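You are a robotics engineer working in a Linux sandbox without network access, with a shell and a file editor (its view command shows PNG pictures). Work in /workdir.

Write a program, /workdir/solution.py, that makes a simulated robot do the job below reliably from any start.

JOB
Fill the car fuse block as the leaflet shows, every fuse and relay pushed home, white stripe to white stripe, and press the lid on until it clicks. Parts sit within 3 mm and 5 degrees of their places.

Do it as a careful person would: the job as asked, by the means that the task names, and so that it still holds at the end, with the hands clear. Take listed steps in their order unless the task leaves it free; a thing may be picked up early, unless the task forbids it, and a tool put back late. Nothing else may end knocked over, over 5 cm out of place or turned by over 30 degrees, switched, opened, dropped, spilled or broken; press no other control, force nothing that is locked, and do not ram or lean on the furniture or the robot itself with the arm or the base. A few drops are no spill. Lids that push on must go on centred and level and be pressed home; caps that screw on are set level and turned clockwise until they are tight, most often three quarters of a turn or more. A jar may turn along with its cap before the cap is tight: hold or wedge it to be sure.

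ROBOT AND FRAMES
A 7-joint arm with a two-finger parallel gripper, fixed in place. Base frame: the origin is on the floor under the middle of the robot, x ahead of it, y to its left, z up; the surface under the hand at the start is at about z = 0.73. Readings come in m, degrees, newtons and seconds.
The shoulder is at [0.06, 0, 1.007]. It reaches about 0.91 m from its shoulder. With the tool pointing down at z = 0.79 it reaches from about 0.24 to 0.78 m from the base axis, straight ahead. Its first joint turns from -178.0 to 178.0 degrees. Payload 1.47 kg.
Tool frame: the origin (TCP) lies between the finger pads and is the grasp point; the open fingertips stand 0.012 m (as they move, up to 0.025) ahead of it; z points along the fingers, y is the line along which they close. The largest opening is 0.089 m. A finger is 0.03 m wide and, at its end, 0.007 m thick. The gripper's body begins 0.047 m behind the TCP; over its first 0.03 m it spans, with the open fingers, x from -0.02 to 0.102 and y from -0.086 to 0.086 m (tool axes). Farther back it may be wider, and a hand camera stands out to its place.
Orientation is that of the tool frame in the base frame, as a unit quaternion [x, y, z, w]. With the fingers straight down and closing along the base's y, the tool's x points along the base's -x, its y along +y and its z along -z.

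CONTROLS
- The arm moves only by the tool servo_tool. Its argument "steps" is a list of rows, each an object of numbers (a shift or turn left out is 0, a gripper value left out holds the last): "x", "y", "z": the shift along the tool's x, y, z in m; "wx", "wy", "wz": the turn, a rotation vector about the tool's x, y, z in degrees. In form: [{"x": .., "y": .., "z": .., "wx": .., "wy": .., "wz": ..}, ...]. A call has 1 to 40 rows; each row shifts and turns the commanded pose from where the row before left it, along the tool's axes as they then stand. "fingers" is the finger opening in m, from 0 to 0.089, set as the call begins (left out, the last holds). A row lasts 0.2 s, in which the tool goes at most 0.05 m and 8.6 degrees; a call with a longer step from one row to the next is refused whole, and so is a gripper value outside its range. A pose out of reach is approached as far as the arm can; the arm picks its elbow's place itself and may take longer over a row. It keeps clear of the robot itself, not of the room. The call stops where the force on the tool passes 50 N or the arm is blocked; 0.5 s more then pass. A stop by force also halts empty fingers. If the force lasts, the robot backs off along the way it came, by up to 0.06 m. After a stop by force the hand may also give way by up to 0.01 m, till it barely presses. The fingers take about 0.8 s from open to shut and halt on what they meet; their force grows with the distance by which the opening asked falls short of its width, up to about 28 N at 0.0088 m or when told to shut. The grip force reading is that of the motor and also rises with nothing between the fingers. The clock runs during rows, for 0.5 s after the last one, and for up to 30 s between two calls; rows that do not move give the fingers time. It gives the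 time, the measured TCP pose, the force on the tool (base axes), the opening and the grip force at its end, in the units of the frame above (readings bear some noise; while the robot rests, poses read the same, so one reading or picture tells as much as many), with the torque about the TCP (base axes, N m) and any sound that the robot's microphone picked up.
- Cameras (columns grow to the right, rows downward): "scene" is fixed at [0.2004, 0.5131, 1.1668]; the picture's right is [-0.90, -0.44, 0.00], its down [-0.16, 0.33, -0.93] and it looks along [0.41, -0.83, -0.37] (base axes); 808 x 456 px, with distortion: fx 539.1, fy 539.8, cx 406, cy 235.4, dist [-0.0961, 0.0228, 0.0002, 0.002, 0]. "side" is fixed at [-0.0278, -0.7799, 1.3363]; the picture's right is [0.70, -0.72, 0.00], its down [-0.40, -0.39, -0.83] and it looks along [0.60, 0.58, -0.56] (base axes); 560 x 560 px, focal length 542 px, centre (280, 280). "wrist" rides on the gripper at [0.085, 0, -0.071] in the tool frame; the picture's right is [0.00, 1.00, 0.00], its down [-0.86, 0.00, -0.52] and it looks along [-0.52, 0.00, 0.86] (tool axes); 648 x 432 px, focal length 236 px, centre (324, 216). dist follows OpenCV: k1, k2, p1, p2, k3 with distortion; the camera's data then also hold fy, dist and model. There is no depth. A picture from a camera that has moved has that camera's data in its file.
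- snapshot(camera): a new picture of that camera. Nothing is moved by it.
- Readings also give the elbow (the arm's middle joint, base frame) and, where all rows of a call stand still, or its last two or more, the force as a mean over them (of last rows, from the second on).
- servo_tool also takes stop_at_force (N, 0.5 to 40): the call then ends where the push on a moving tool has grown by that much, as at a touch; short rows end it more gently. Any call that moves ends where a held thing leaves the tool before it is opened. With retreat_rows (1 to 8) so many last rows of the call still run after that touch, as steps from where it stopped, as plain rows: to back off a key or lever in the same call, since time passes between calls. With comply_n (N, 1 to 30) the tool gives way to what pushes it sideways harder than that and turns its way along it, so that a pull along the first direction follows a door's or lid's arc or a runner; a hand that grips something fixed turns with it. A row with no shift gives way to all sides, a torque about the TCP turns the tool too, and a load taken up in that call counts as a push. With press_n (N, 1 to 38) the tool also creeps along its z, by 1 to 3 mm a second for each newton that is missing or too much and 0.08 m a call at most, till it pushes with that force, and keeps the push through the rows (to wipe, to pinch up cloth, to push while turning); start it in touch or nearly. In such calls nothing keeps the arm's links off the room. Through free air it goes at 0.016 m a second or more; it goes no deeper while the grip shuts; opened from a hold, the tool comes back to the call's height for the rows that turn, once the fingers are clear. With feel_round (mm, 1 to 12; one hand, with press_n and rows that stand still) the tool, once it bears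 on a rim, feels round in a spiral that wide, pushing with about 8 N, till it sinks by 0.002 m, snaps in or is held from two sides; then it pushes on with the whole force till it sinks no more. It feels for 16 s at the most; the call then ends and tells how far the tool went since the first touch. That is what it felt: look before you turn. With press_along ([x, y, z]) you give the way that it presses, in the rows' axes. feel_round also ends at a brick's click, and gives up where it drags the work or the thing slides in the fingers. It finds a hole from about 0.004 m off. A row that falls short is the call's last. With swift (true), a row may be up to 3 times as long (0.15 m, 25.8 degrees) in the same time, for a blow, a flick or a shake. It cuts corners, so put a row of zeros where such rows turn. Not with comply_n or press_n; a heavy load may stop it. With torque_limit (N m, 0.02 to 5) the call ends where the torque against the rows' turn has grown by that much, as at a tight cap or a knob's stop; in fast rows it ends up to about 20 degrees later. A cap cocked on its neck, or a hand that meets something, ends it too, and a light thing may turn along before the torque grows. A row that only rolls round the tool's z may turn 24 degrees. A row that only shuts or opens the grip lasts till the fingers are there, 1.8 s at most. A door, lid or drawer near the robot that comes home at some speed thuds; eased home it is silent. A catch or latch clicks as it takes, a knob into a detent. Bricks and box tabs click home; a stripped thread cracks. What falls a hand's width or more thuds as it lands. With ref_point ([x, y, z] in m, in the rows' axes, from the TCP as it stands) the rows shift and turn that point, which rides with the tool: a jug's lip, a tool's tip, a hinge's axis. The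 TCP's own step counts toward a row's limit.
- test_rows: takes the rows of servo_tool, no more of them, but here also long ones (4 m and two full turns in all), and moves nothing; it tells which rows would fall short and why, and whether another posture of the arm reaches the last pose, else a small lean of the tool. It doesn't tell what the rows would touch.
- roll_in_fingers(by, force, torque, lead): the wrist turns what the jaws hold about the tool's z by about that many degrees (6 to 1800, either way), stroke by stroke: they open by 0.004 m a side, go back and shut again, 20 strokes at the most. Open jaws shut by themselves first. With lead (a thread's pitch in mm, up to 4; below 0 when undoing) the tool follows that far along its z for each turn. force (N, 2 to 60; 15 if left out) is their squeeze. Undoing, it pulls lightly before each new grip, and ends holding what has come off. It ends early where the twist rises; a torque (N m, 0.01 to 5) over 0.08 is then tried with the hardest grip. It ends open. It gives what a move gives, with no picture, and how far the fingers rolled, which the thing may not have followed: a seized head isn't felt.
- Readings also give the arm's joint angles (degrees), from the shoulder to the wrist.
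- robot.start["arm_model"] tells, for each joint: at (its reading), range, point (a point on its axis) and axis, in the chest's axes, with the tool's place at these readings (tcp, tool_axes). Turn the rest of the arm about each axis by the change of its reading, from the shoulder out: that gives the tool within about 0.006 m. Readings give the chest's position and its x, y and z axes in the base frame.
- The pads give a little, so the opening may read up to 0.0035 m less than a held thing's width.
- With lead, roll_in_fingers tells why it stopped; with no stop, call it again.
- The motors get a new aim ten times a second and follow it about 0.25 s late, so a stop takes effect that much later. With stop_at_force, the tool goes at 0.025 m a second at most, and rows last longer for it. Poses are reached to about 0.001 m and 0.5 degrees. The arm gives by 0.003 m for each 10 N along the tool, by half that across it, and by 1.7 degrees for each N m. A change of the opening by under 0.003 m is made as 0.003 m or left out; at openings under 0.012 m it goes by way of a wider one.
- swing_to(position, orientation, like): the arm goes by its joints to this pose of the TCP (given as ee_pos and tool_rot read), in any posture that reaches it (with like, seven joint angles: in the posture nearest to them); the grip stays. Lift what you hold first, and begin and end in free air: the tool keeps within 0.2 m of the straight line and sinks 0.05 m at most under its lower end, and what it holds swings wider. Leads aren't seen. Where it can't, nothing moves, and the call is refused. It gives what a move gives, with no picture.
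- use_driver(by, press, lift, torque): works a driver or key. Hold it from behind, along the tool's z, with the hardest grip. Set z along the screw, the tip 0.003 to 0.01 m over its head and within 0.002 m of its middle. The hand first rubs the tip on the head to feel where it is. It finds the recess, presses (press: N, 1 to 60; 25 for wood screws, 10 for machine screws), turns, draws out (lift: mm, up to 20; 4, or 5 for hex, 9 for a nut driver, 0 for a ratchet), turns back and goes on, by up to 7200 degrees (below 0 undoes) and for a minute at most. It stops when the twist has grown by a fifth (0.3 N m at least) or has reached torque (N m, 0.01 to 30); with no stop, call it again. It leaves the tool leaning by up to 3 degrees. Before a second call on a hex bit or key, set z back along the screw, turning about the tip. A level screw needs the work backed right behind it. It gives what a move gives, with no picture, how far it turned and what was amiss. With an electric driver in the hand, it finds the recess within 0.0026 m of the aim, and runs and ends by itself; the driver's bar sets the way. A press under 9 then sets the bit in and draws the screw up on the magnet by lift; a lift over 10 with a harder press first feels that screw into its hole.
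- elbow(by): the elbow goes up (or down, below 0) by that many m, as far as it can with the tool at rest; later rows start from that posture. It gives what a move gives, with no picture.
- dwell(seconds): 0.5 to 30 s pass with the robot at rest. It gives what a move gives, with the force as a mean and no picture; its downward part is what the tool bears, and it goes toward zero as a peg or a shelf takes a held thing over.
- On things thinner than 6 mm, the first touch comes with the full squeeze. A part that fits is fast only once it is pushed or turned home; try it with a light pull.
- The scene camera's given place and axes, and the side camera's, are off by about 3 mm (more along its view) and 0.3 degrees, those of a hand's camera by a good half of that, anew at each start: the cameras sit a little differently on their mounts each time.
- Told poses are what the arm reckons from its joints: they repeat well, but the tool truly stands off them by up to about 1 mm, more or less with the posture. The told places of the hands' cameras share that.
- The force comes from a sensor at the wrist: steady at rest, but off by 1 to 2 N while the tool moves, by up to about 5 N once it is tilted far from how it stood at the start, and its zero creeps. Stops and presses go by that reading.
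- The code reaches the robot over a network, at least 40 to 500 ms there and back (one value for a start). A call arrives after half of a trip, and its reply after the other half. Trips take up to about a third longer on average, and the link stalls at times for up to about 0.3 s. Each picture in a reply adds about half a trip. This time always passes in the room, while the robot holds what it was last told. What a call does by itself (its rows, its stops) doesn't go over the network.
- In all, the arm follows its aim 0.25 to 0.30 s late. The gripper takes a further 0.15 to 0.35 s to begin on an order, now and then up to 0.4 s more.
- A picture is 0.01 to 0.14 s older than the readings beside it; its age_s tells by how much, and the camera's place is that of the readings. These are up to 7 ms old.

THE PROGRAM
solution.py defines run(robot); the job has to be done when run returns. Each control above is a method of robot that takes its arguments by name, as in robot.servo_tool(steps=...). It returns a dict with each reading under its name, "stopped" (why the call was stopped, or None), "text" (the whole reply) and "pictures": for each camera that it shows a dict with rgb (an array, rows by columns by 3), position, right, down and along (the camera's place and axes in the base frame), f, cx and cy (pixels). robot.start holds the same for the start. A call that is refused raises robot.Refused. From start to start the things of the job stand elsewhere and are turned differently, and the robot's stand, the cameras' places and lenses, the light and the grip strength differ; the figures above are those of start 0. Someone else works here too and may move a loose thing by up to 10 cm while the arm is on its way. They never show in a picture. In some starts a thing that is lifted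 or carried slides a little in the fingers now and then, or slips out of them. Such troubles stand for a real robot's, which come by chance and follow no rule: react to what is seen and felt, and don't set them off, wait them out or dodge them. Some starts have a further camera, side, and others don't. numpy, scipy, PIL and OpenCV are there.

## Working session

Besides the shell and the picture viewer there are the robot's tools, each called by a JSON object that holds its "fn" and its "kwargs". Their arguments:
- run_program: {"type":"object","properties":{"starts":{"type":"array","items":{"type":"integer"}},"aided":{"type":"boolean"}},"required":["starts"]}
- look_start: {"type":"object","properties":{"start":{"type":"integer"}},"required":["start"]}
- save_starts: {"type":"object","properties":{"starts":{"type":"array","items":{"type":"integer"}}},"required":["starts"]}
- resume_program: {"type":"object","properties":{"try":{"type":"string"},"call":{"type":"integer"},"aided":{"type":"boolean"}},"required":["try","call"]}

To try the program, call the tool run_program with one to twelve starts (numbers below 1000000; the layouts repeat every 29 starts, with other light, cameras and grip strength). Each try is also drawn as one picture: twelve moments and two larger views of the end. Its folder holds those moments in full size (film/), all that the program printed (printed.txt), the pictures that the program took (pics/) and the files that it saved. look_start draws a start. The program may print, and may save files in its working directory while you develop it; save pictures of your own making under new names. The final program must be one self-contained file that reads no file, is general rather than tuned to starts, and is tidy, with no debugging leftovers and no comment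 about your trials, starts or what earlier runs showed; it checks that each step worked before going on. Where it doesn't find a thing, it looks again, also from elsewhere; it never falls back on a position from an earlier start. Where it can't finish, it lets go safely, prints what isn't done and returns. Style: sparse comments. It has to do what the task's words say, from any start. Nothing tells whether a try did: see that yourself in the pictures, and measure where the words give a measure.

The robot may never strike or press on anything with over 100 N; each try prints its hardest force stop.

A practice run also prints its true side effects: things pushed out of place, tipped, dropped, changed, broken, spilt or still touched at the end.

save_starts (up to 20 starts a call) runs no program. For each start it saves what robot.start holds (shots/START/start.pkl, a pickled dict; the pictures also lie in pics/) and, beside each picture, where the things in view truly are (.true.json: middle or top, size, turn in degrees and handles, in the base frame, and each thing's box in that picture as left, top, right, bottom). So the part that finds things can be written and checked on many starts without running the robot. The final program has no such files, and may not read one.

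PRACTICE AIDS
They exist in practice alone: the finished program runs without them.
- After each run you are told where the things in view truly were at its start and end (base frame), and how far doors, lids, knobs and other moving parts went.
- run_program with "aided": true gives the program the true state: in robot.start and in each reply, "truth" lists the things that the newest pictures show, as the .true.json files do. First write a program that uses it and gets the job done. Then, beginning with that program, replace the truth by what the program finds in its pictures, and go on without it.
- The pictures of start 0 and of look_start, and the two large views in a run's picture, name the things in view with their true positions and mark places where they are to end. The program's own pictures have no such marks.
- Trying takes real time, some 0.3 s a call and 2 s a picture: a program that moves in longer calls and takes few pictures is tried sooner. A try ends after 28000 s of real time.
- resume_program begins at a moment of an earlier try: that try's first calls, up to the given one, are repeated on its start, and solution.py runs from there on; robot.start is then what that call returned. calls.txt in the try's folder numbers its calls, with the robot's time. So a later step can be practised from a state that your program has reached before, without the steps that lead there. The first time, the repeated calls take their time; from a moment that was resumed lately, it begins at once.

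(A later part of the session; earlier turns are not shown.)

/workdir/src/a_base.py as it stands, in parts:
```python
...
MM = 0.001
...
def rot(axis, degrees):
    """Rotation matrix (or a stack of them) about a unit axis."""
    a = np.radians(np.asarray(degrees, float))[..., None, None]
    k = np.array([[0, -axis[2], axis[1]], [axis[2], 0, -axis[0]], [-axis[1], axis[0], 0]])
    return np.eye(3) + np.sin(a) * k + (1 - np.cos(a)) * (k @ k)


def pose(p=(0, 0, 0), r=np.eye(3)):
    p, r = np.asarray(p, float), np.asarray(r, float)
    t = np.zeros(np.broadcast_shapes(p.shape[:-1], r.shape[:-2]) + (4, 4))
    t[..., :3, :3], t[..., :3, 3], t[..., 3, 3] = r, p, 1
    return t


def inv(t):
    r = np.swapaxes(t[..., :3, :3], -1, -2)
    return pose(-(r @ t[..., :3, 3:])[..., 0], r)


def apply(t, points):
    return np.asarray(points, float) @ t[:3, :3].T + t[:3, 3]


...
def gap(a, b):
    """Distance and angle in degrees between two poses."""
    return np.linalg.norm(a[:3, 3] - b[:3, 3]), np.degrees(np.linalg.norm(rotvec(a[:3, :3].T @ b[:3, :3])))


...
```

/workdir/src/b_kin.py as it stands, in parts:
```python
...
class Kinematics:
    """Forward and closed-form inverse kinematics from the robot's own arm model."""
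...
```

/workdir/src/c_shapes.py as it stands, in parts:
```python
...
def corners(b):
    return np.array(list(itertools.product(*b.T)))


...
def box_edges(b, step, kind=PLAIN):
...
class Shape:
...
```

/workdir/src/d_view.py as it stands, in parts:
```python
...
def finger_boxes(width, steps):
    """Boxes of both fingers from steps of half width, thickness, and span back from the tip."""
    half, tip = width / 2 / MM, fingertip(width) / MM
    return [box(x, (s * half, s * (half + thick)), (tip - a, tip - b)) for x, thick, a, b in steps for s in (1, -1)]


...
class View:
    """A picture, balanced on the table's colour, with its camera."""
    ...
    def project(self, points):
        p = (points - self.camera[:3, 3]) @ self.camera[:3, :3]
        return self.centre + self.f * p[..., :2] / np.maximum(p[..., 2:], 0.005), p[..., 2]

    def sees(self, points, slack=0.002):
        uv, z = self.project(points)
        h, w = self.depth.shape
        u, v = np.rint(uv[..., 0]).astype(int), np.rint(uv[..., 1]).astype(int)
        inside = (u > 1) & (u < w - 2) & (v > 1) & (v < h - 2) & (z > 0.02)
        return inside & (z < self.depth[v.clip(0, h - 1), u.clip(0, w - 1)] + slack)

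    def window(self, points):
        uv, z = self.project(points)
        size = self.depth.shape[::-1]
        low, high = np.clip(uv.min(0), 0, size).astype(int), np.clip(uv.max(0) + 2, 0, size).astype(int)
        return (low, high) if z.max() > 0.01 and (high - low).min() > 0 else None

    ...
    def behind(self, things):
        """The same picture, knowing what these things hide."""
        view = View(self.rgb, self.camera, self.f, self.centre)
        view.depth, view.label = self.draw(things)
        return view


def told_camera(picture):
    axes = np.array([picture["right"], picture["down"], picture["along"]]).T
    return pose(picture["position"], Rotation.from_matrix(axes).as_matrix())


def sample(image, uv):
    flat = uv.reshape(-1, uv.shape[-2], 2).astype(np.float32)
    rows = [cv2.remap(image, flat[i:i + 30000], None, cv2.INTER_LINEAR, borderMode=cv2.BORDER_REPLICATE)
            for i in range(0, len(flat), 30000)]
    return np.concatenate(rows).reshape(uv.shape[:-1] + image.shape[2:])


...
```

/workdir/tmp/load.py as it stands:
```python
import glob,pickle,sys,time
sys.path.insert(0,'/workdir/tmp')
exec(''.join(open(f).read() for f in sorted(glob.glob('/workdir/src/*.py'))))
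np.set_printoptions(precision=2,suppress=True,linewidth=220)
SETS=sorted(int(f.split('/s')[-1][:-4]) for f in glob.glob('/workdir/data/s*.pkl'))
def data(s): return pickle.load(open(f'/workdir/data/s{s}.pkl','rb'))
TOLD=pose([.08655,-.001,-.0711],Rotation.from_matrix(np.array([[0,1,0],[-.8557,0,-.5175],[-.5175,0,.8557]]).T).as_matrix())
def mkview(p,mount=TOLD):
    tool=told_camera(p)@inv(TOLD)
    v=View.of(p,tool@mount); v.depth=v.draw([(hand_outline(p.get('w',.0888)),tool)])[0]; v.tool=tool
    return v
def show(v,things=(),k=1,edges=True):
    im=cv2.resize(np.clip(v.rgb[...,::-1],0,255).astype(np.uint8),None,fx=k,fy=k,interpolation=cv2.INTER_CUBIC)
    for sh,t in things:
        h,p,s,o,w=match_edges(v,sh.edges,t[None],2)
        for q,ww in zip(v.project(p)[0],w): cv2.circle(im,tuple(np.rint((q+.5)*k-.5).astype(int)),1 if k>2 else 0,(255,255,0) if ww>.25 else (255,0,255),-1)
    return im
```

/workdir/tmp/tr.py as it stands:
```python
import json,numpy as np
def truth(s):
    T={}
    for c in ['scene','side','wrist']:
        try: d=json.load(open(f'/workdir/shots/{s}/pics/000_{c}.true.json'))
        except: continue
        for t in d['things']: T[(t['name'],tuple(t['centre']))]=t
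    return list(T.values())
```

```bash
cd /workdir && cat > tmp/t2.py <<'E'
exec(open('/workdir/tmp/load.py').read())
cal=pickle.load(open('tmp/cal.pkl','rb'))
s=1;o=data(s)
im=np.median([o[n]['rgb'] for n in o if n!='start'],0)
p=dict(o['ring0'],rgb=im.astype(np.uint8)); v=mkview(p,cal[s][0]); k=5
out=cv2.resize(np.clip(255*(v.rgb[...,::-1]/255)**.6,0,255).astype(np.uint8),None,fx=k,fy=k,interpolation=cv2.INTER_CUBIC)
def wire(b,col):
    c=v.project(apply(v.tool,corners(b)))[0]
    for i in range(8):
        for j in (1,2,4):
            if not i&j: cv2.line(out,tuple(np.rint((c[i]+.5)*k-.5).astype(int)),tuple(np.rint((c[i|j]+.5)*k-.5).astype(int)),col,1)
for b in finger_boxes(.0889,[(16,7.5,2.7,44)]): wire(b,(0,255,0))
for b in finger_boxes(.0889,[(8,14,10,44)]): wire(b,(255,255,0))
m=cv2.resize((v.depth<1).astype(np.uint8),None,fx=k,fy=k,interpolation=0); out[cv2.dilate(m,None)>m]=(0,0,255)
cv2.imwrite('tmp/m.png',out[240*k:,:330*k])
print([ (o[n]['w']) for n in o if n!='start'])
E
python3 tmp/t2.py
```

```text
[0.0888, 0.0888, 0.0888, 0.0888, 0.0888, 0.0888, 0.0888, 0.0888, 0.0888, 0.0888, 0.0888, 0.0888]
```

View /workdir/tmp/m.png

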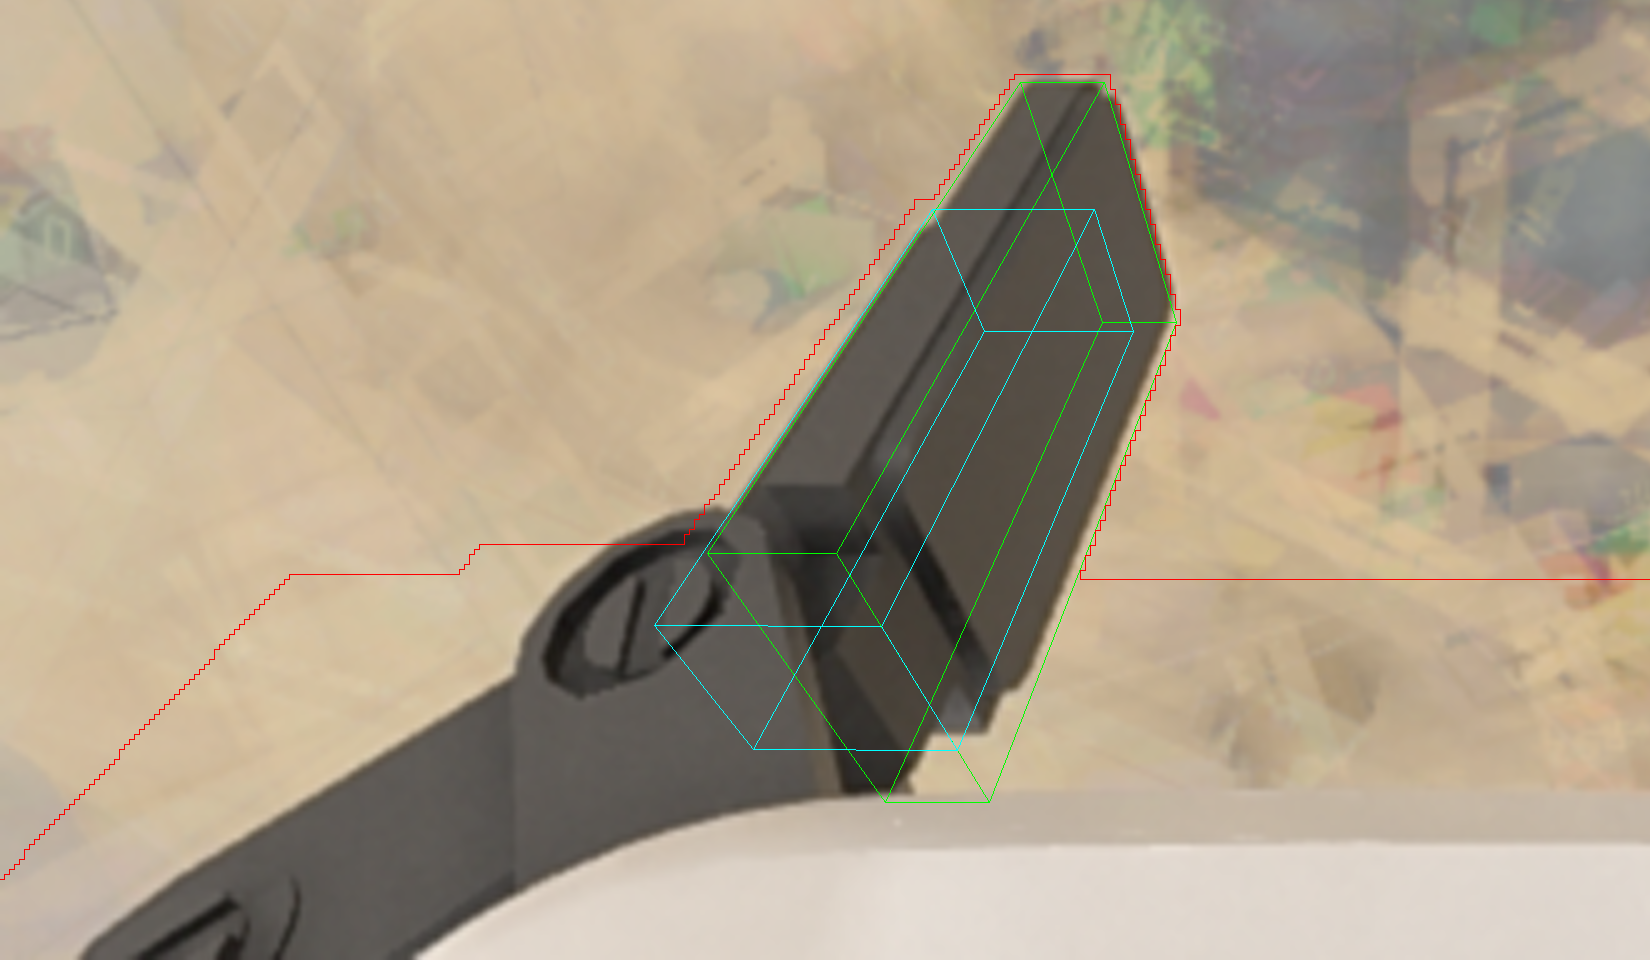

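```bash
cd /workdir && cat > tmp/t3.py <<'E'
exec(open('/workdir/tmp/load.py').read())
cal=pickle.load(open('tmp/cal.pkl','rb'))
w=.0889
for par in [(16,7.5,2.7,34),(15.8,7.3,2.8,34)]:
  E=np.array([r for b in finger_boxes(w,[par]) for r in box_edges(b,2,DARK) if r[2]>b[0,2]+1e-4])
  R=[]
  for s in SETS:
    o=data(s)
    V=[View.of(o[n],TOLD) for n in o if n!='start']
    P,sc=fit(V,E,np.eye(4)[None],(6,4,3,2,1.5,1.5),FREE[:3])
    P1,sc1=fit([View.of(o['start']['pictures']['wrist'],TOLD)]+V[:2],E,np.eye(4)[None],(6,4,3,2,1.5,1.5),FREE[:3])
    m=inv(P[0])@TOLD
    d=(apply(m@inv(cal[s][0]),[0,0,.02])-[0,0,.02])*1000; R.append(d)
    if par[0]==16: print(s,m[:3,3]*1000,d,sc,(P1-P)[0,:3,3]*1000)
  print(np.mean(R,0),np.std(R,0))
E
python3 tmp/t3.py
```

```text
0 [ 85.76  -0.1  -72.22] [-0.26  0.1  -0.64] [0.5] [-0.02  0.02  0.03]
1 [ 84.71   0.9  -71.24] [-0.18  0.02 -1.17] [0.54] [ 0.02  0.01 -0.  ]
2 [ 85.02  -0.24 -74.89] [-0.1   0.13 -1.05] [0.55] [-0.05 -0.   -0.06]
3 [ 85.62   0.74 -71.83] [-0.36 -0.16 -1.4 ] [0.56] [ 0.  0. -0.]
4 [ 83.43   0.02 -69.92] [ 0.46  0.12 -1.27] [0.51] [-3.71  2.45  4.52]
5 [ 88.51  -1.67 -77.96] [ 4.37 -2.68 -6.08] [0.52] [ 0.01 -0.01 -0.  ]
8 [ 84.84  -0.68 -73.21] [-0.29  0.06 -1.38] [0.56] [0.05 0.01 0.04]
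9 [ 86.04  -0.2  -73.34] [-0.21 -0.   -1.2 ] [0.5] [ 0.01 -0.01  0.04]
10 [ 84.8   -0.8  -71.75] [ 0.21  0.02 -0.86] [0.47] [ 0.03 -0.    0.03]
11 [ 89.14  -1.19 -77.02] [ 4.17 -2.55 -5.89] [0.5] [ 4.3  -2.51 -4.92]
12 [ 85.75  -0.27 -71.23] [ 0.13  0.12 -0.56] [0.48] [0.17 0.04 0.04]
13 [ 83.65   0.19 -72.22] [ 0.08 -0.02 -2.11] [0.55] [-0.01  0.    0.02]
16 [ 84.66   1.04 -72.95] [-0.19  0.03 -0.59] [0.51] [ 0.08 -0.    0.06]
18 [ 87.4   -1.91 -75.82] [ 4.27 -2.83 -5.6 ] [0.52] [0.07 0.01 0.08]
20 [ 87.78  -0.08 -74.73] [ 4.21 -2.47 -5.58] [0.5] [0.03 0.   0.03]
21 [ 87.41  -1.71 -75.74] [ 4.17 -2.33 -5.51] [0.53] [ 0.03 -0.02 -0.03]
22 [ 85.42   0.35 -70.3 ] [-0.23  0.22 -1.37] [0.54] [-0.01  0.01 -0.01]
23 [ 85.93   0.94 -73.34] [-0.07 -0.04 -0.8 ] [0.51] [-0.03  0.   -0.02]
[ 1.12 -0.68 -2.39] [1.94 1.18 2.1 ]
[ 0.85 -0.79 -1.71] [2.12 1.18 2.54]
```

```bash
cd /workdir && cat > tmp/t4.py <<'E'
exec(open('/workdir/tmp/load.py').read())
from tr import truth
for s in range(29):
    st=pickle.load(open(f'shots/{s}/start.pkl','rb')); k=Kinematics(st); S=k.shoulder
    T=pose(st['ee_pos'],Rotation.from_quat(st['tool_rot']).as_matrix())
    m=inv(T)@told_camera(st['pictures']['wrist'])
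    c=st['pictures']['scene']; hit=c['position']+c['along']*(.73-c['position'][2])/c['along'][2]
    def pol(p): d=np.array(p[:2])-S[:2]; return '%4.0f/%.2f'%(np.degrees(np.arctan2(d[1],d[0])),np.hypot(*d))
    tr={t['name']:t for t in truth(s)}
    print('%2d'%s,(m-TOLD)[:3,3]*1000,'%.2f'%gap(m,TOLD)[1],'tcp',pol(st['ee_pos']),'%.2f'%st['ee_pos'][2],'cam',pol(c['position']),'%.2f'%c['position'][2],'hit',pol(hit),*[n.split()[-1][:3]+pol(tr[n]['centre']) for n in('car fuse block','fuse and relay board','fuse block lid','fuse block leaflet') if n in tr],[n for n in tr if 'fuse' not in n and 'relay' not in n])
E
python3 tmp/t4.py
```

```text
 0 [-0.05 -0.4  -0.  ] 0.10 tcp  -24/0.48 0.99 cam   75/0.53 1.17 hit  -37/0.77 blo -26/0.63 boa  -5/0.55 lid -52/0.69 []
 1 [ 0.01 -0.07  0.23] 0.09 tcp   -6/0.39 1.05 cam   65/0.75 1.04 hit  -49/0.86 blo -20/0.51 boa   5/0.55 lid -39/0.68 []
 2 [0.05 0.2  0.1 ] 0.15 tcp   70/0.40 1.01 cam  -18/1.29 1.09 hit   57/0.60 blo  15/0.63 boa  39/0.62 lid   4/0.86 []
 3 [-0.05  0.3   0.6 ] 0.08 tcp   41/0.46 1.07 cam  128/0.83 1.41 hit   22/0.75 blo  28/0.65 boa  49/0.62 lid   6/0.79 []
 4 [ 0.05  0.16 -0.  ] 0.07 tcp   -1/0.40 0.99 cam  120/0.58 1.04 hit    7/1.10 blo  22/0.56 lid   6/0.71 []
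 5 [-0.15  0.2  -0.  ] 0.10 tcp   28/0.42 1.07 cam  101/0.58 1.27 hit   15/0.73 blo  18/0.65 boa  39/0.62 lid   2/0.83 []
 6 [ 0.05  0.24 -0.  ] 0.09 tcp   58/0.42 1.06 cam  109/0.75 1.12 hit   18/0.64 blo  27/0.52 boa  49/0.62 lid  10/0.71 []
 7 [ 0.15 -0.26  0.2 ] 0.12 tcp   40/0.49 1.03 cam  116/0.56 1.17 hit   18/0.77 blo  16/0.65 boa  44/0.61 lid   1/0.83 []
 8 [-0.09 -0.    0.03] 0.09 tcp   22/0.33 1.08 cam  -83/0.99 1.17 hit    2/0.67 blo -32/0.54 boa  -0/0.55 lid -44/0.74 []
 9 [ 0.05 -0.    0.4 ] 0.07 tcp  -54/0.40 1.06 cam  -69/1.17 1.18 hit   -0/0.53 blo -33/0.53 lid -43/0.76 []
10 [ 0.15 -0.13 -0.  ] 0.10 tcp  -12/0.40 1.02 cam  -86/1.34 1.38 hit    3/0.56 blo -25/0.51 boa  -0/0.55 lid -45/0.73 []
11 [-0.05 -0.    0.  ] 0.05 tcp   49/0.34 1.00 cam  -94/0.78 1.28 hit    1/0.58 blo -19/0.64 lid -44/0.62 []
12 [-0.05  0.15 -0.1 ] 0.14 tcp    0/0.40 1.09 cam   71/0.99 1.25 hit  -41/0.74 blo -24/0.54 boa  -0/0.55 lid -44/0.68 []
13 [-0.01  0.14  0.17] 0.18 tcp   11/0.40 0.98 cam -102/0.76 1.26 hit   -3/0.73 blo -27/0.52 boa  -0/0.55 lid -43/0.73 []
14 [-0.25  0.17  0.1 ] 0.04 tcp   -1/0.40 1.00 cam  -73/1.06 1.20 hit   -1/0.64 blo -26/0.67 boa -11/0.56 lid -43/0.73 []
15 [-0.25 -0.2   0.2 ] 0.13 tcp   -5/0.47 1.04 cam  140/0.91 1.14 hit    7/1.13 blo  25/0.52 lid  15/0.77 []
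16 [-0.05 -0.13  0.1 ] 0.06 tcp   31/0.30 1.01 cam  107/0.77 1.07 hit   -0/0.95 blo  21/0.53 boa  44/0.61 lid  10/0.78 []
17 [0.05 0.17 0.1 ] 0.05 tcp  -42/0.34 1.01 cam  101/0.38 1.12 hit  -25/0.92 blo -28/0.59 boa  -5/0.55 lid -49/0.82 []
18 [ 0.15 -0.12  0.  ] 0.05 tcp   84/0.43 1.00 cam  155/0.98 1.34 hit   51/0.75 blo  63/0.58 boa  86/0.61 lid  46/0.69 []
19 [ 0.05 -0.22  0.1 ] 0.09 tcp   38/0.49 0.98 cam  151/0.59 1.22 hit   56/0.82 blo  63/0.64 lid  49/0.77 []
20 [-0.05 -0.   -0.2 ] 0.16 tcp   39/0.49 0.99 cam -102/0.75 1.16 hit    7/0.88 blo -27/0.49 boa  -0/0.55 lid -38/0.71 []
21 [-0.15 -0.2   0.2 ] 0.10 tcp   96/0.45 1.02 cam   -2/0.78 1.14 hit  100/1.03 blo  68/0.63 boa  91/0.66 lid  58/0.83 []
22 [ 0.05 -0.03 -0.  ] 0.16 tcp   -9/0.40 1.00 cam  -76/1.01 1.21 hit    2/0.57 blo -24/0.54 boa  -0/0.55 lid -47/0.64 []
23 [ 0.15  0.2  -0.  ] 0.07 tcp   48/0.36 0.98 cam    1/0.96 1.18 hit   86/0.84 blo  58/0.63 boa  81/0.61 lid  46/0.86 []
24 [ 0.35 -0.06  0.3 ] 0.10 tcp   -1/0.40 1.08 cam  117/0.66 1.17 hit   15/0.73 blo  24/0.57 lid   9/0.82 []
25 [ 0.05 -0.   -0.1 ] 0.12 tcp  -18/0.41 1.00 cam   81/0.61 1.19 hit  -29/0.79 blo -22/0.53 boa   5/0.55 lid -37/0.73 []
26 [0.85 0.1  0.6 ] 0.07 tcp  115/0.41 1.05 cam   -0/0.86 1.27 hit   83/0.73 blo  62/0.63 lid  48/0.79 []
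27 [-0.15 -0.17  0.  ] 0.08 tcp   55/0.35 1.05 cam  141/0.81 1.32 hit   25/0.75 blo  22/0.63 boa  49/0.62 lid   9/0.78 []
28 [-0.15 -0.3   0.1 ] 0.09 tcp  -39/0.41 1.09 cam   94/0.84 1.28 hit  -30/0.80 blo -19/0.64 lid -37/0.72 []
```

```bash
cd /workdir
cat > tmp/t5.py <<'E'
exec(open('/workdir/tmp/load.py').read())
cal=pickle.load(open('tmp/cal.pkl','rb'))
from collections import defaultdict
C=defaultdict(list)
for s in SETS:
    o=data(s); tr={(t['name'],tuple(t['centre'])):t for n in o for t in (o[n]['truth'] or [])}
    m,(B,D)=cal[s]
    l=[t for t in tr.values() if 'lid' in t['name']][0]; L=pose([*l['centre'][:2],.73],rot(Z,l['yaw']))
    LID=Shape([(box(89.5,63.5,(0,38)),7),(box(25,6,(38,56)),8)],[])
    for n in o:
        if n=='start': continue
        v=mkview(o[n],m).behind([(FUSE_BLOCK,B),(BOARD,D),(LID,L)])
        for k,nm in ((WOOD,'rail'),(BASE,'base'),(BLOCK,'block'),(7,'lid'),(8,'handle')):
            mk=cv2.erode(((v.label==k)&(v.depth<5)&(v.depth>.145)).astype(np.uint8),np.ones((3,3)))>0
            C[nm].append(v.rgb[mk][::(3 if k==8 else 37)])
        if n[:4]!='ring': continue
        for t in tr.values():
            if 'maxi' in t['name'] or 'cube' in t['name']:
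                p=np.array(t['centre'])[None]
                if v.sees(p)[0]: C[t['name'].split()[0]].append(sample(v.rgb,v.project(p)[0][None])[0])
        p=apply(D,np.random.uniform(-.2,.2,(200,3))*[1,1,0]); p=p[v.sees(p)]; C['table'].append(sample(v.rgb,v.project(p)[0][None])[0])
im=np.full((900,1800,3),255,np.uint8)
for k,c in C.items():
    c=np.vstack(c); print(k,len(c),np.percentile(c,[10,50,90],axis=0).astype(int).tolist())
    c=c[np.random.permutation(len(c))[:600]]; f=np.log(c+12); a=f[:,0]-f[:,1]; b=f[:,2]-f[:,1]; l=f.mean(1)
    col={'table':(0,0,0),'rail':(0,120,120),'base':(255,200,0),'block':(255,0,255),'lid':(0,200,0),'handle':(0,0,255),'grey':(150,150,150),'black':(120,0,0)}.get(k)
    for i in range(len(c)):
        cv2.circle(im,(int(450+a[i]*250),int(450-b[i]*220)),2,tuple(map(int,c[i][::-1])),-1)
        if col: cv2.circle(im,(int(1350+a[i]*1300),int(300-b[i]*900)),2,col,-1)
cv2.imwrite('tmp/m.png',im)
E
sed -i 's/\[.08655,-.001,-.0711\]/[.08654,-.00098,-.07104]/' tmp/load.py; python3 tmp/t5.py
```

```text
rail 49012 [[87, 66, 39], [195, 157, 103], [216, 175, 119]]
base 54991 [[45, 44, 36], [72, 75, 73], [104, 103, 97]]
block 79933 [[40, 36, 33], [73, 70, 70], [119, 113, 106]]
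lid 36232 [[105, 98, 76], [122, 109, 85], [134, 119, 94]]
handle 19343 [[117, 115, 107], [127, 127, 123], [139, 139, 137]]
green 162 [[43, 120, 52], [50, 146, 65], [76, 160, 82]]
red 79 [[160, 33, 27], [199, 39, 33], [224, 126, 121]]
yellow 151 [[207, 165, 9], [227, 185, 24], [244, 206, 81]]
orange 144 [[208, 98, 14], [227, 114, 24], [242, 132, 59]]
grey 64 [[96, 90, 83], [154, 151, 150], [169, 166, 167]]
black 132 [[32, 28, 24], [50, 48, 47], [77, 73, 71]]
table 8823 [[123, 100, 73], [176, 146, 108], [199, 166, 126]]
blue 73 [[33, 62, 119], [43, 90, 181], [87, 119, 202]]
purple 77 [[66, 39, 74], [108, 70, 133], [125, 85, 150]]
```

View /workdir/tmp/m.png

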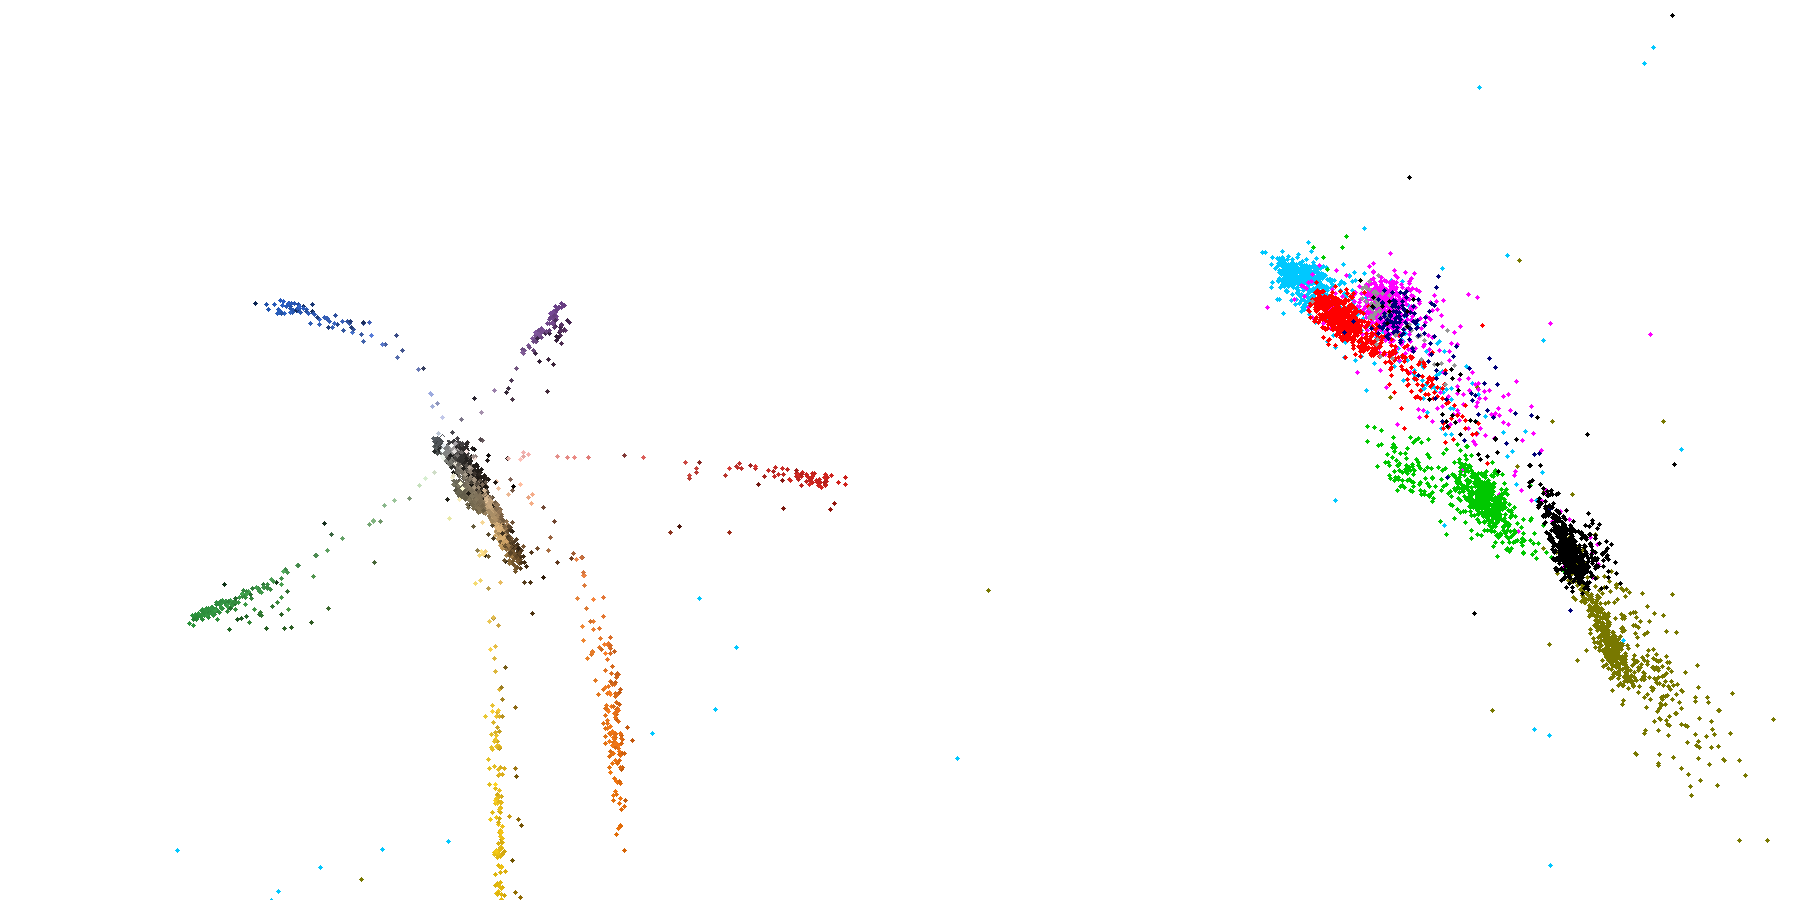

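```bash
cd /workdir && cat >> tmp/load.py <<'E'
def wires(v,items,k=3,gamma=1):
    out=cv2.resize(np.clip(255*(np.clip(v.rgb[...,::-1],0,255)/255)**gamma,0,255).astype(np.uint8),None,fx=k,fy=k,interpolation=cv2.INTER_CUBIC)
    for b,t,col in items:
        c=v.project(apply(t,corners(b)))[0]; eye=apply(inv(t),v.camera[:3,3]); C=corners(b)
        for i in range(8):
            for ax,j in enumerate((4,2,1)):
                if i&j: continue
                vis=any((eye[a]>b[1,a] and C[i,a]==b[1,a]) or (eye[a]<b[0,a] and C[i,a]==b[0,a]) for a in range(3) if a!=ax)
                if vis: cv2.line(out,tuple(np.rint((c[i]+.5)*k-.5).astype(int)),tuple(np.rint((c[i|j]+.5)*k-.5).astype(int)),col,1)
    return out
def tile(I,n,size=None,name='tmp/m.png'):
    if size: I=[cv2.resize(i,None,fx=min(size[0]/i.shape[1],size[1]/i.shape[0]),fy=min(size[0]/i.shape[1],size[1]/i.shape[0]),interpolation=cv2.INTER_AREA) for i in I]
    h=max(i.shape[0] for i in I); w=max(i.shape[1] for i in I)
    out=np.zeros((h*-(-len(I)//n),w*n,3),np.uint8)
    for j,i in enumerate(I): out[j//n*h:j//n*h+i.shape[0],j%n*w:j%n*w+i.shape[1]]=i
    cv2.imwrite('/workdir/'+name,out)
def truths(o): return list({(t['name'],tuple(np.round(t['centre'],2))):t for n in o for t in (o[n]['truth'] or [])}.values())
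E
cat > tmp/t6.py <<'E'
exec(open('/workdir/tmp/load.py').read())
cal=pickle.load(open('tmp/cal.pkl','rb'))
best={}
for s in SETS:
    o=data(s); m,(B,D)=cal[s]
    for n in o:
        if n=='start': continue
        v=mkview(o[n],m); e=apply(inv(B),v.camera[:3,3]); az=np.degrees(np.arctan2(e[1],e[0])); 
        f=v.sees(apply(B,np.vstack([FUSE_BLOCK.corners,FUSE_BLOCK.edges[::20,:3]]))).mean()
        if np.hypot(*e[:2])>.2:
            k=int((az%360)//90); sc=f-np.linalg.norm(e)
            if k not in best or sc>best[k][0]: best[k]=(sc,v,B,e)
I=[]
for k,(sc,v,B,e) in sorted(best.items()):
    print(e); lo,hi=v.window(apply(B,FUSE_BLOCK.corners*1.1)); kk=min(800/(hi[0]-lo[0]),560/(hi[1]-lo[1]))
    I.append(wires(v,[(b,B,c) for (b,_),c in zip(FUSE_BLOCK.pieces,[(0,255,0),(255,255,0),(255,0,255),(0,0,255)])],kk,.6)[int(lo[1]*kk):int(hi[1]*kk),int(lo[0]*kk):int(hi[0]*kk)])
tile(I,2)
E
python3 tmp/t6.py
```

```text
[0.1  0.24 0.25]
[-0.19  0.12  0.19]
[-0.21 -0.06  0.25]
[ 0.1  -0.18  0.25]
```

View /workdir/tmp/m.png

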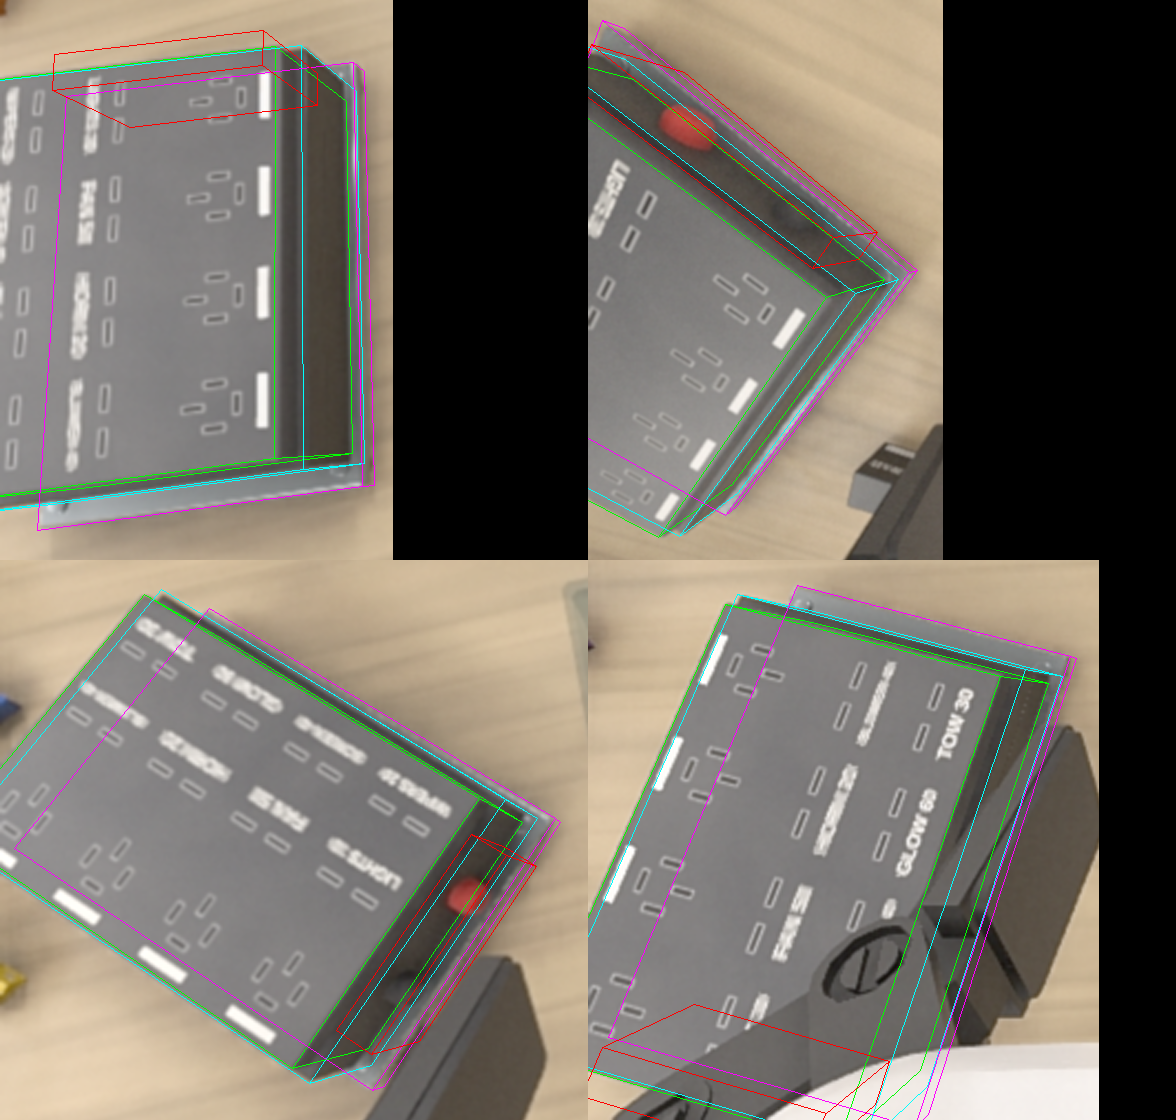

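```bash
cd /workdir && cat > tmp/t7.py <<'E'
exec(open('/workdir/tmp/load.py').read())
cal=pickle.load(open('tmp/cal.pkl','rb'))
k=5
def grid(hx,hy,z):
    x,y=np.meshgrid(np.arange(-hx*k,hx*k+1)/k,np.arange(hy*k,-hy*k-1,-1)/k); return np.dstack([x,y,x*0+z])*MM
G=[grid(92,66,40),grid(92,112,24)]; A=[0,0]; N=[0,0]
for s in SETS:
    o=data(s); m,P=cal[s]
    for n in o:
        if n[:4] not in('bloc','ring'): continue
        i=int(n[0]=='r'); v=mkview(o[n],m)
        T=fit([v],(FUSE_BLOCK,BOARD)[i].edges,P[i][None],(3,2,1.5,1.5))[0][0]
        p=apply(T,G[i]); w=v.sees(p)[...,None]
        A[i]=A[i]+sample(v.rgb,v.project(p)[0])*w; N[i]=N[i]+w
M=[a/np.maximum(n,1) for a,n in zip(A,N)]
def blob(i,x,y,a,b,dark=True):
    g=G[i]/MM; m=(abs(g[...,0]-x)<a)&(abs(g[...,1]-y)<b); l=M[i].mean(2)
    t=(l[m].min()+l[m].max())/2 if i or not dark else l[m].min()*.6+.4*np.median(l[m]); w=m&((l<t) if dark else (l>t)); p=g[w][:,:2]
    return '%.2f,%.2f(%.1fx%.1f)'%(*p.mean(0),*(p.std(0)*12**.5))
for x in COLUMNS:
    print(*[blob(0,x+dx,y,6,3) for y in FUSE_ROWS for dx in(-8.2,8.2)],'|',*[blob(0,x+dx,37+dy,a+2,b+2) for dx,dy,a,b in RELAY_PINS],'|',blob(0,x,54.5,15,4,False))
for y in RAILS: print(blob(1,-62,y,15,15),*[blob(1,x,y,17,4) for x in SLOTS])
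tile([np.clip(m[...,::-1],0,255).astype(np.uint8) for m in (M[0],np.rot90(M[1]))],2,(900,700))
E
python3 tmp/t7.py
```

```text
-70.48,-3.28(10.5x5.6) -54.99,-3.19(11.0x5.6) -70.93,-35.95(11.0x5.5) -54.52,-35.93(10.9x5.5) | -62.86,45.19(5.9x1.0) -54.53,36.84(1.1x5.8) -71.21,36.82(1.0x5.9) -62.90,28.78(1.1x5.8) | -62.70,54.40(20.2x3.8)
-29.22,-3.09(11.1x5.8) -13.00,-3.07(10.6x5.5) -29.31,-36.03(10.0x5.0) -12.34,-36.19(9.9x5.2) | -20.92,45.20(5.8x1.0) -12.60,36.88(1.0x5.8) -29.30,36.82(1.1x5.6) -21.00,28.80(1.0x5.7) | -20.86,54.45(20.2x3.9)
13.16,-3.37(9.9x4.9) 28.39,-3.18(9.6x5.2) 12.45,-36.54(8.6x4.5) 29.07,-37.16(7.9x1.9) | 20.96,45.20(5.8x1.0) 29.39,36.84(1.0x5.8) 12.60,36.86(1.0x5.8) 21.00,28.84(1.0x5.7) | 20.93,54.49(20.2x4.0)
54.19,-3.66(8.9x3.6) 71.25,-4.10(7.7x0.8) 54.96,-37.20(7.4x1.0) 71.38,-37.20(7.5x1.0) | 62.88,45.19(5.7x1.0) 71.20,36.82(1.0x5.7) 54.55,36.86(1.1x5.8) 62.90,28.82(1.1x5.6) | 62.73,54.49(20.2x4.0)
-62.00,-83.89(23.4x23.6) -4.09,-83.95(25.1x2.1) 56.20,-84.03(25.0x2.1)
-62.03,-28.00(23.4x23.3) -4.05,-28.00(25.3x2.2) 55.96,-28.00(25.3x2.2)
-62.02,28.04(23.4x23.4) -4.03,28.00(25.3x2.2) 55.97,28.00(25.3x2.2)
-62.05,83.93(23.6x23.6) -4.36,83.95(25.2x2.1) 56.23,84.02(25.0x2.1)
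```

View /workdir/tmp/m.png

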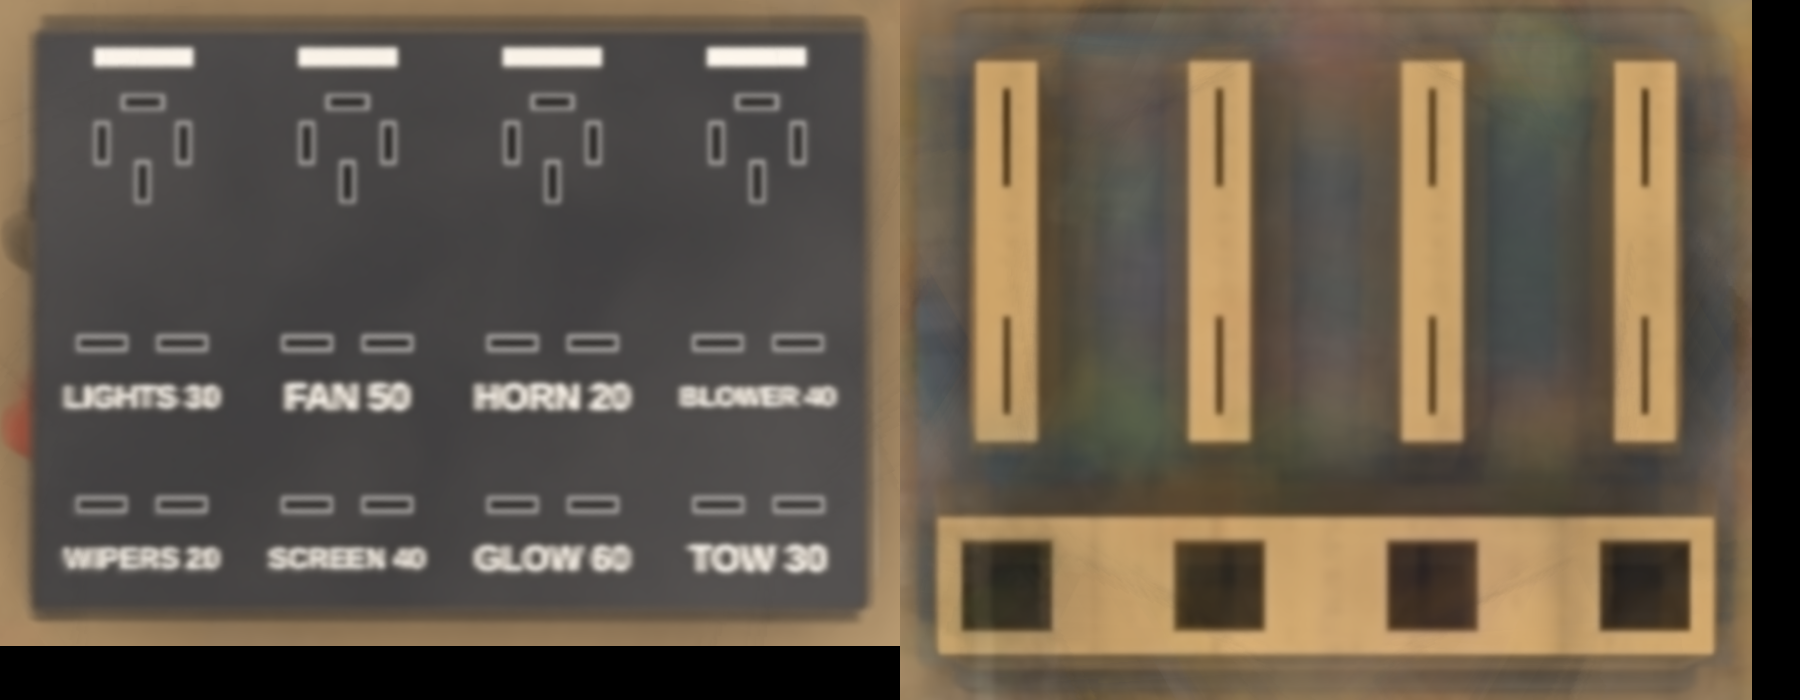

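```bash
cd /workdir && cat > tmp/t8.py <<'E'
exec(open('/workdir/tmp/load.py').read())
cal=pickle.load(open('tmp/cal.pkl','rb'))
for s in SETS[::2]:
    o=data(s); m,(B,D)=cal[s]; R=[]
    for n in o:
        if n=='start': continue
        v=mkview(o[n],m).behind([(FUSE_BLOCK,B),(BOARD,D)])
        p=apply(D,np.random.uniform(-.17,.17,(3000,3))*[1,1,0]); p=p[v.sees(p)]
        if len(p)<200: continue
        c=np.median(sample(o[n]['rgb'].astype(np.float32),v.project(p)[0][None])[0],0); R.append([c[1],100*c[0]/c[1],100*c[2]/c[1]])
    print(s,*np.array(R).T.round().astype(int))
print({k:v for k,v in o['ring0'].items() if k not in('rgb','truth','T','cmd','q')})
E
python3 tmp/t8.py
```

```text
0 [148 145 144 133 150 131 150 140 141 134] [118 118 116 117 118 119 119 120 118 117] [75 75 76 74 75 74 76 75 75 76]
2 [142 139 139 131 139 137 144 149 153 150] [124 124 124 125 125 124 122 123 123 123] [73 73 73 73 72 73 73 72 73 73]
4 [140 135 143 141 145 137 154 138 138 130 152] [122 121 121 122 123 121 119 121 120 123 120] [76 76 77 75 75 74 75 76 73 75 77]
8 [156 163 165 147 144 143 157 132 164 157] [122 122 122 123 123 121 121 123 122 122] [71 71 72 71 70 70 71 70 72 72]
10 [138 143 166 157 143 139 144 147 143 128] [116 117 117 117 116 117 116 117 118 118] [75 76 77 75 73 75 76 77 75 75]
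12 [149 141 144 116 136 135 152 141 148 120 152] [122 123 123 124 125 124 123 123 122 124 120] [72 70 70 69 70 69 70 70 71 71 73]
16 [146 149 131 140 128 136 148 147 156 135 148] [125 124 123 127 124 124 122 123 123 124 124] [69 70 72 71 68 68 69 69 72 70 71]
20 [136 144 149 146 158 132 146 147 148 151 150] [115 115 114 115 115 115 113 114 114 115 113] [73 72 74 73 72 71 73 73 73 73 76]
22 [141 149 163 131 141 143 157 140 144 124] [118 119 118 121 119 119 118 118 119 118] [73 72 76 72 71 72 73 73 73 72]
{'position': array([ 0.49, -0.07,  0.92]), 'right': array([-0.5 ,  0.87,  0.  ]), 'down': array([0.81, 0.46, 0.36]), 'along': array([ 0.31,  0.18, -0.93]), 'f': 235.5, 'cx': 324.0, 'cy': 216.0, 'age_s': 0.046, 'w': 0.0888}
```

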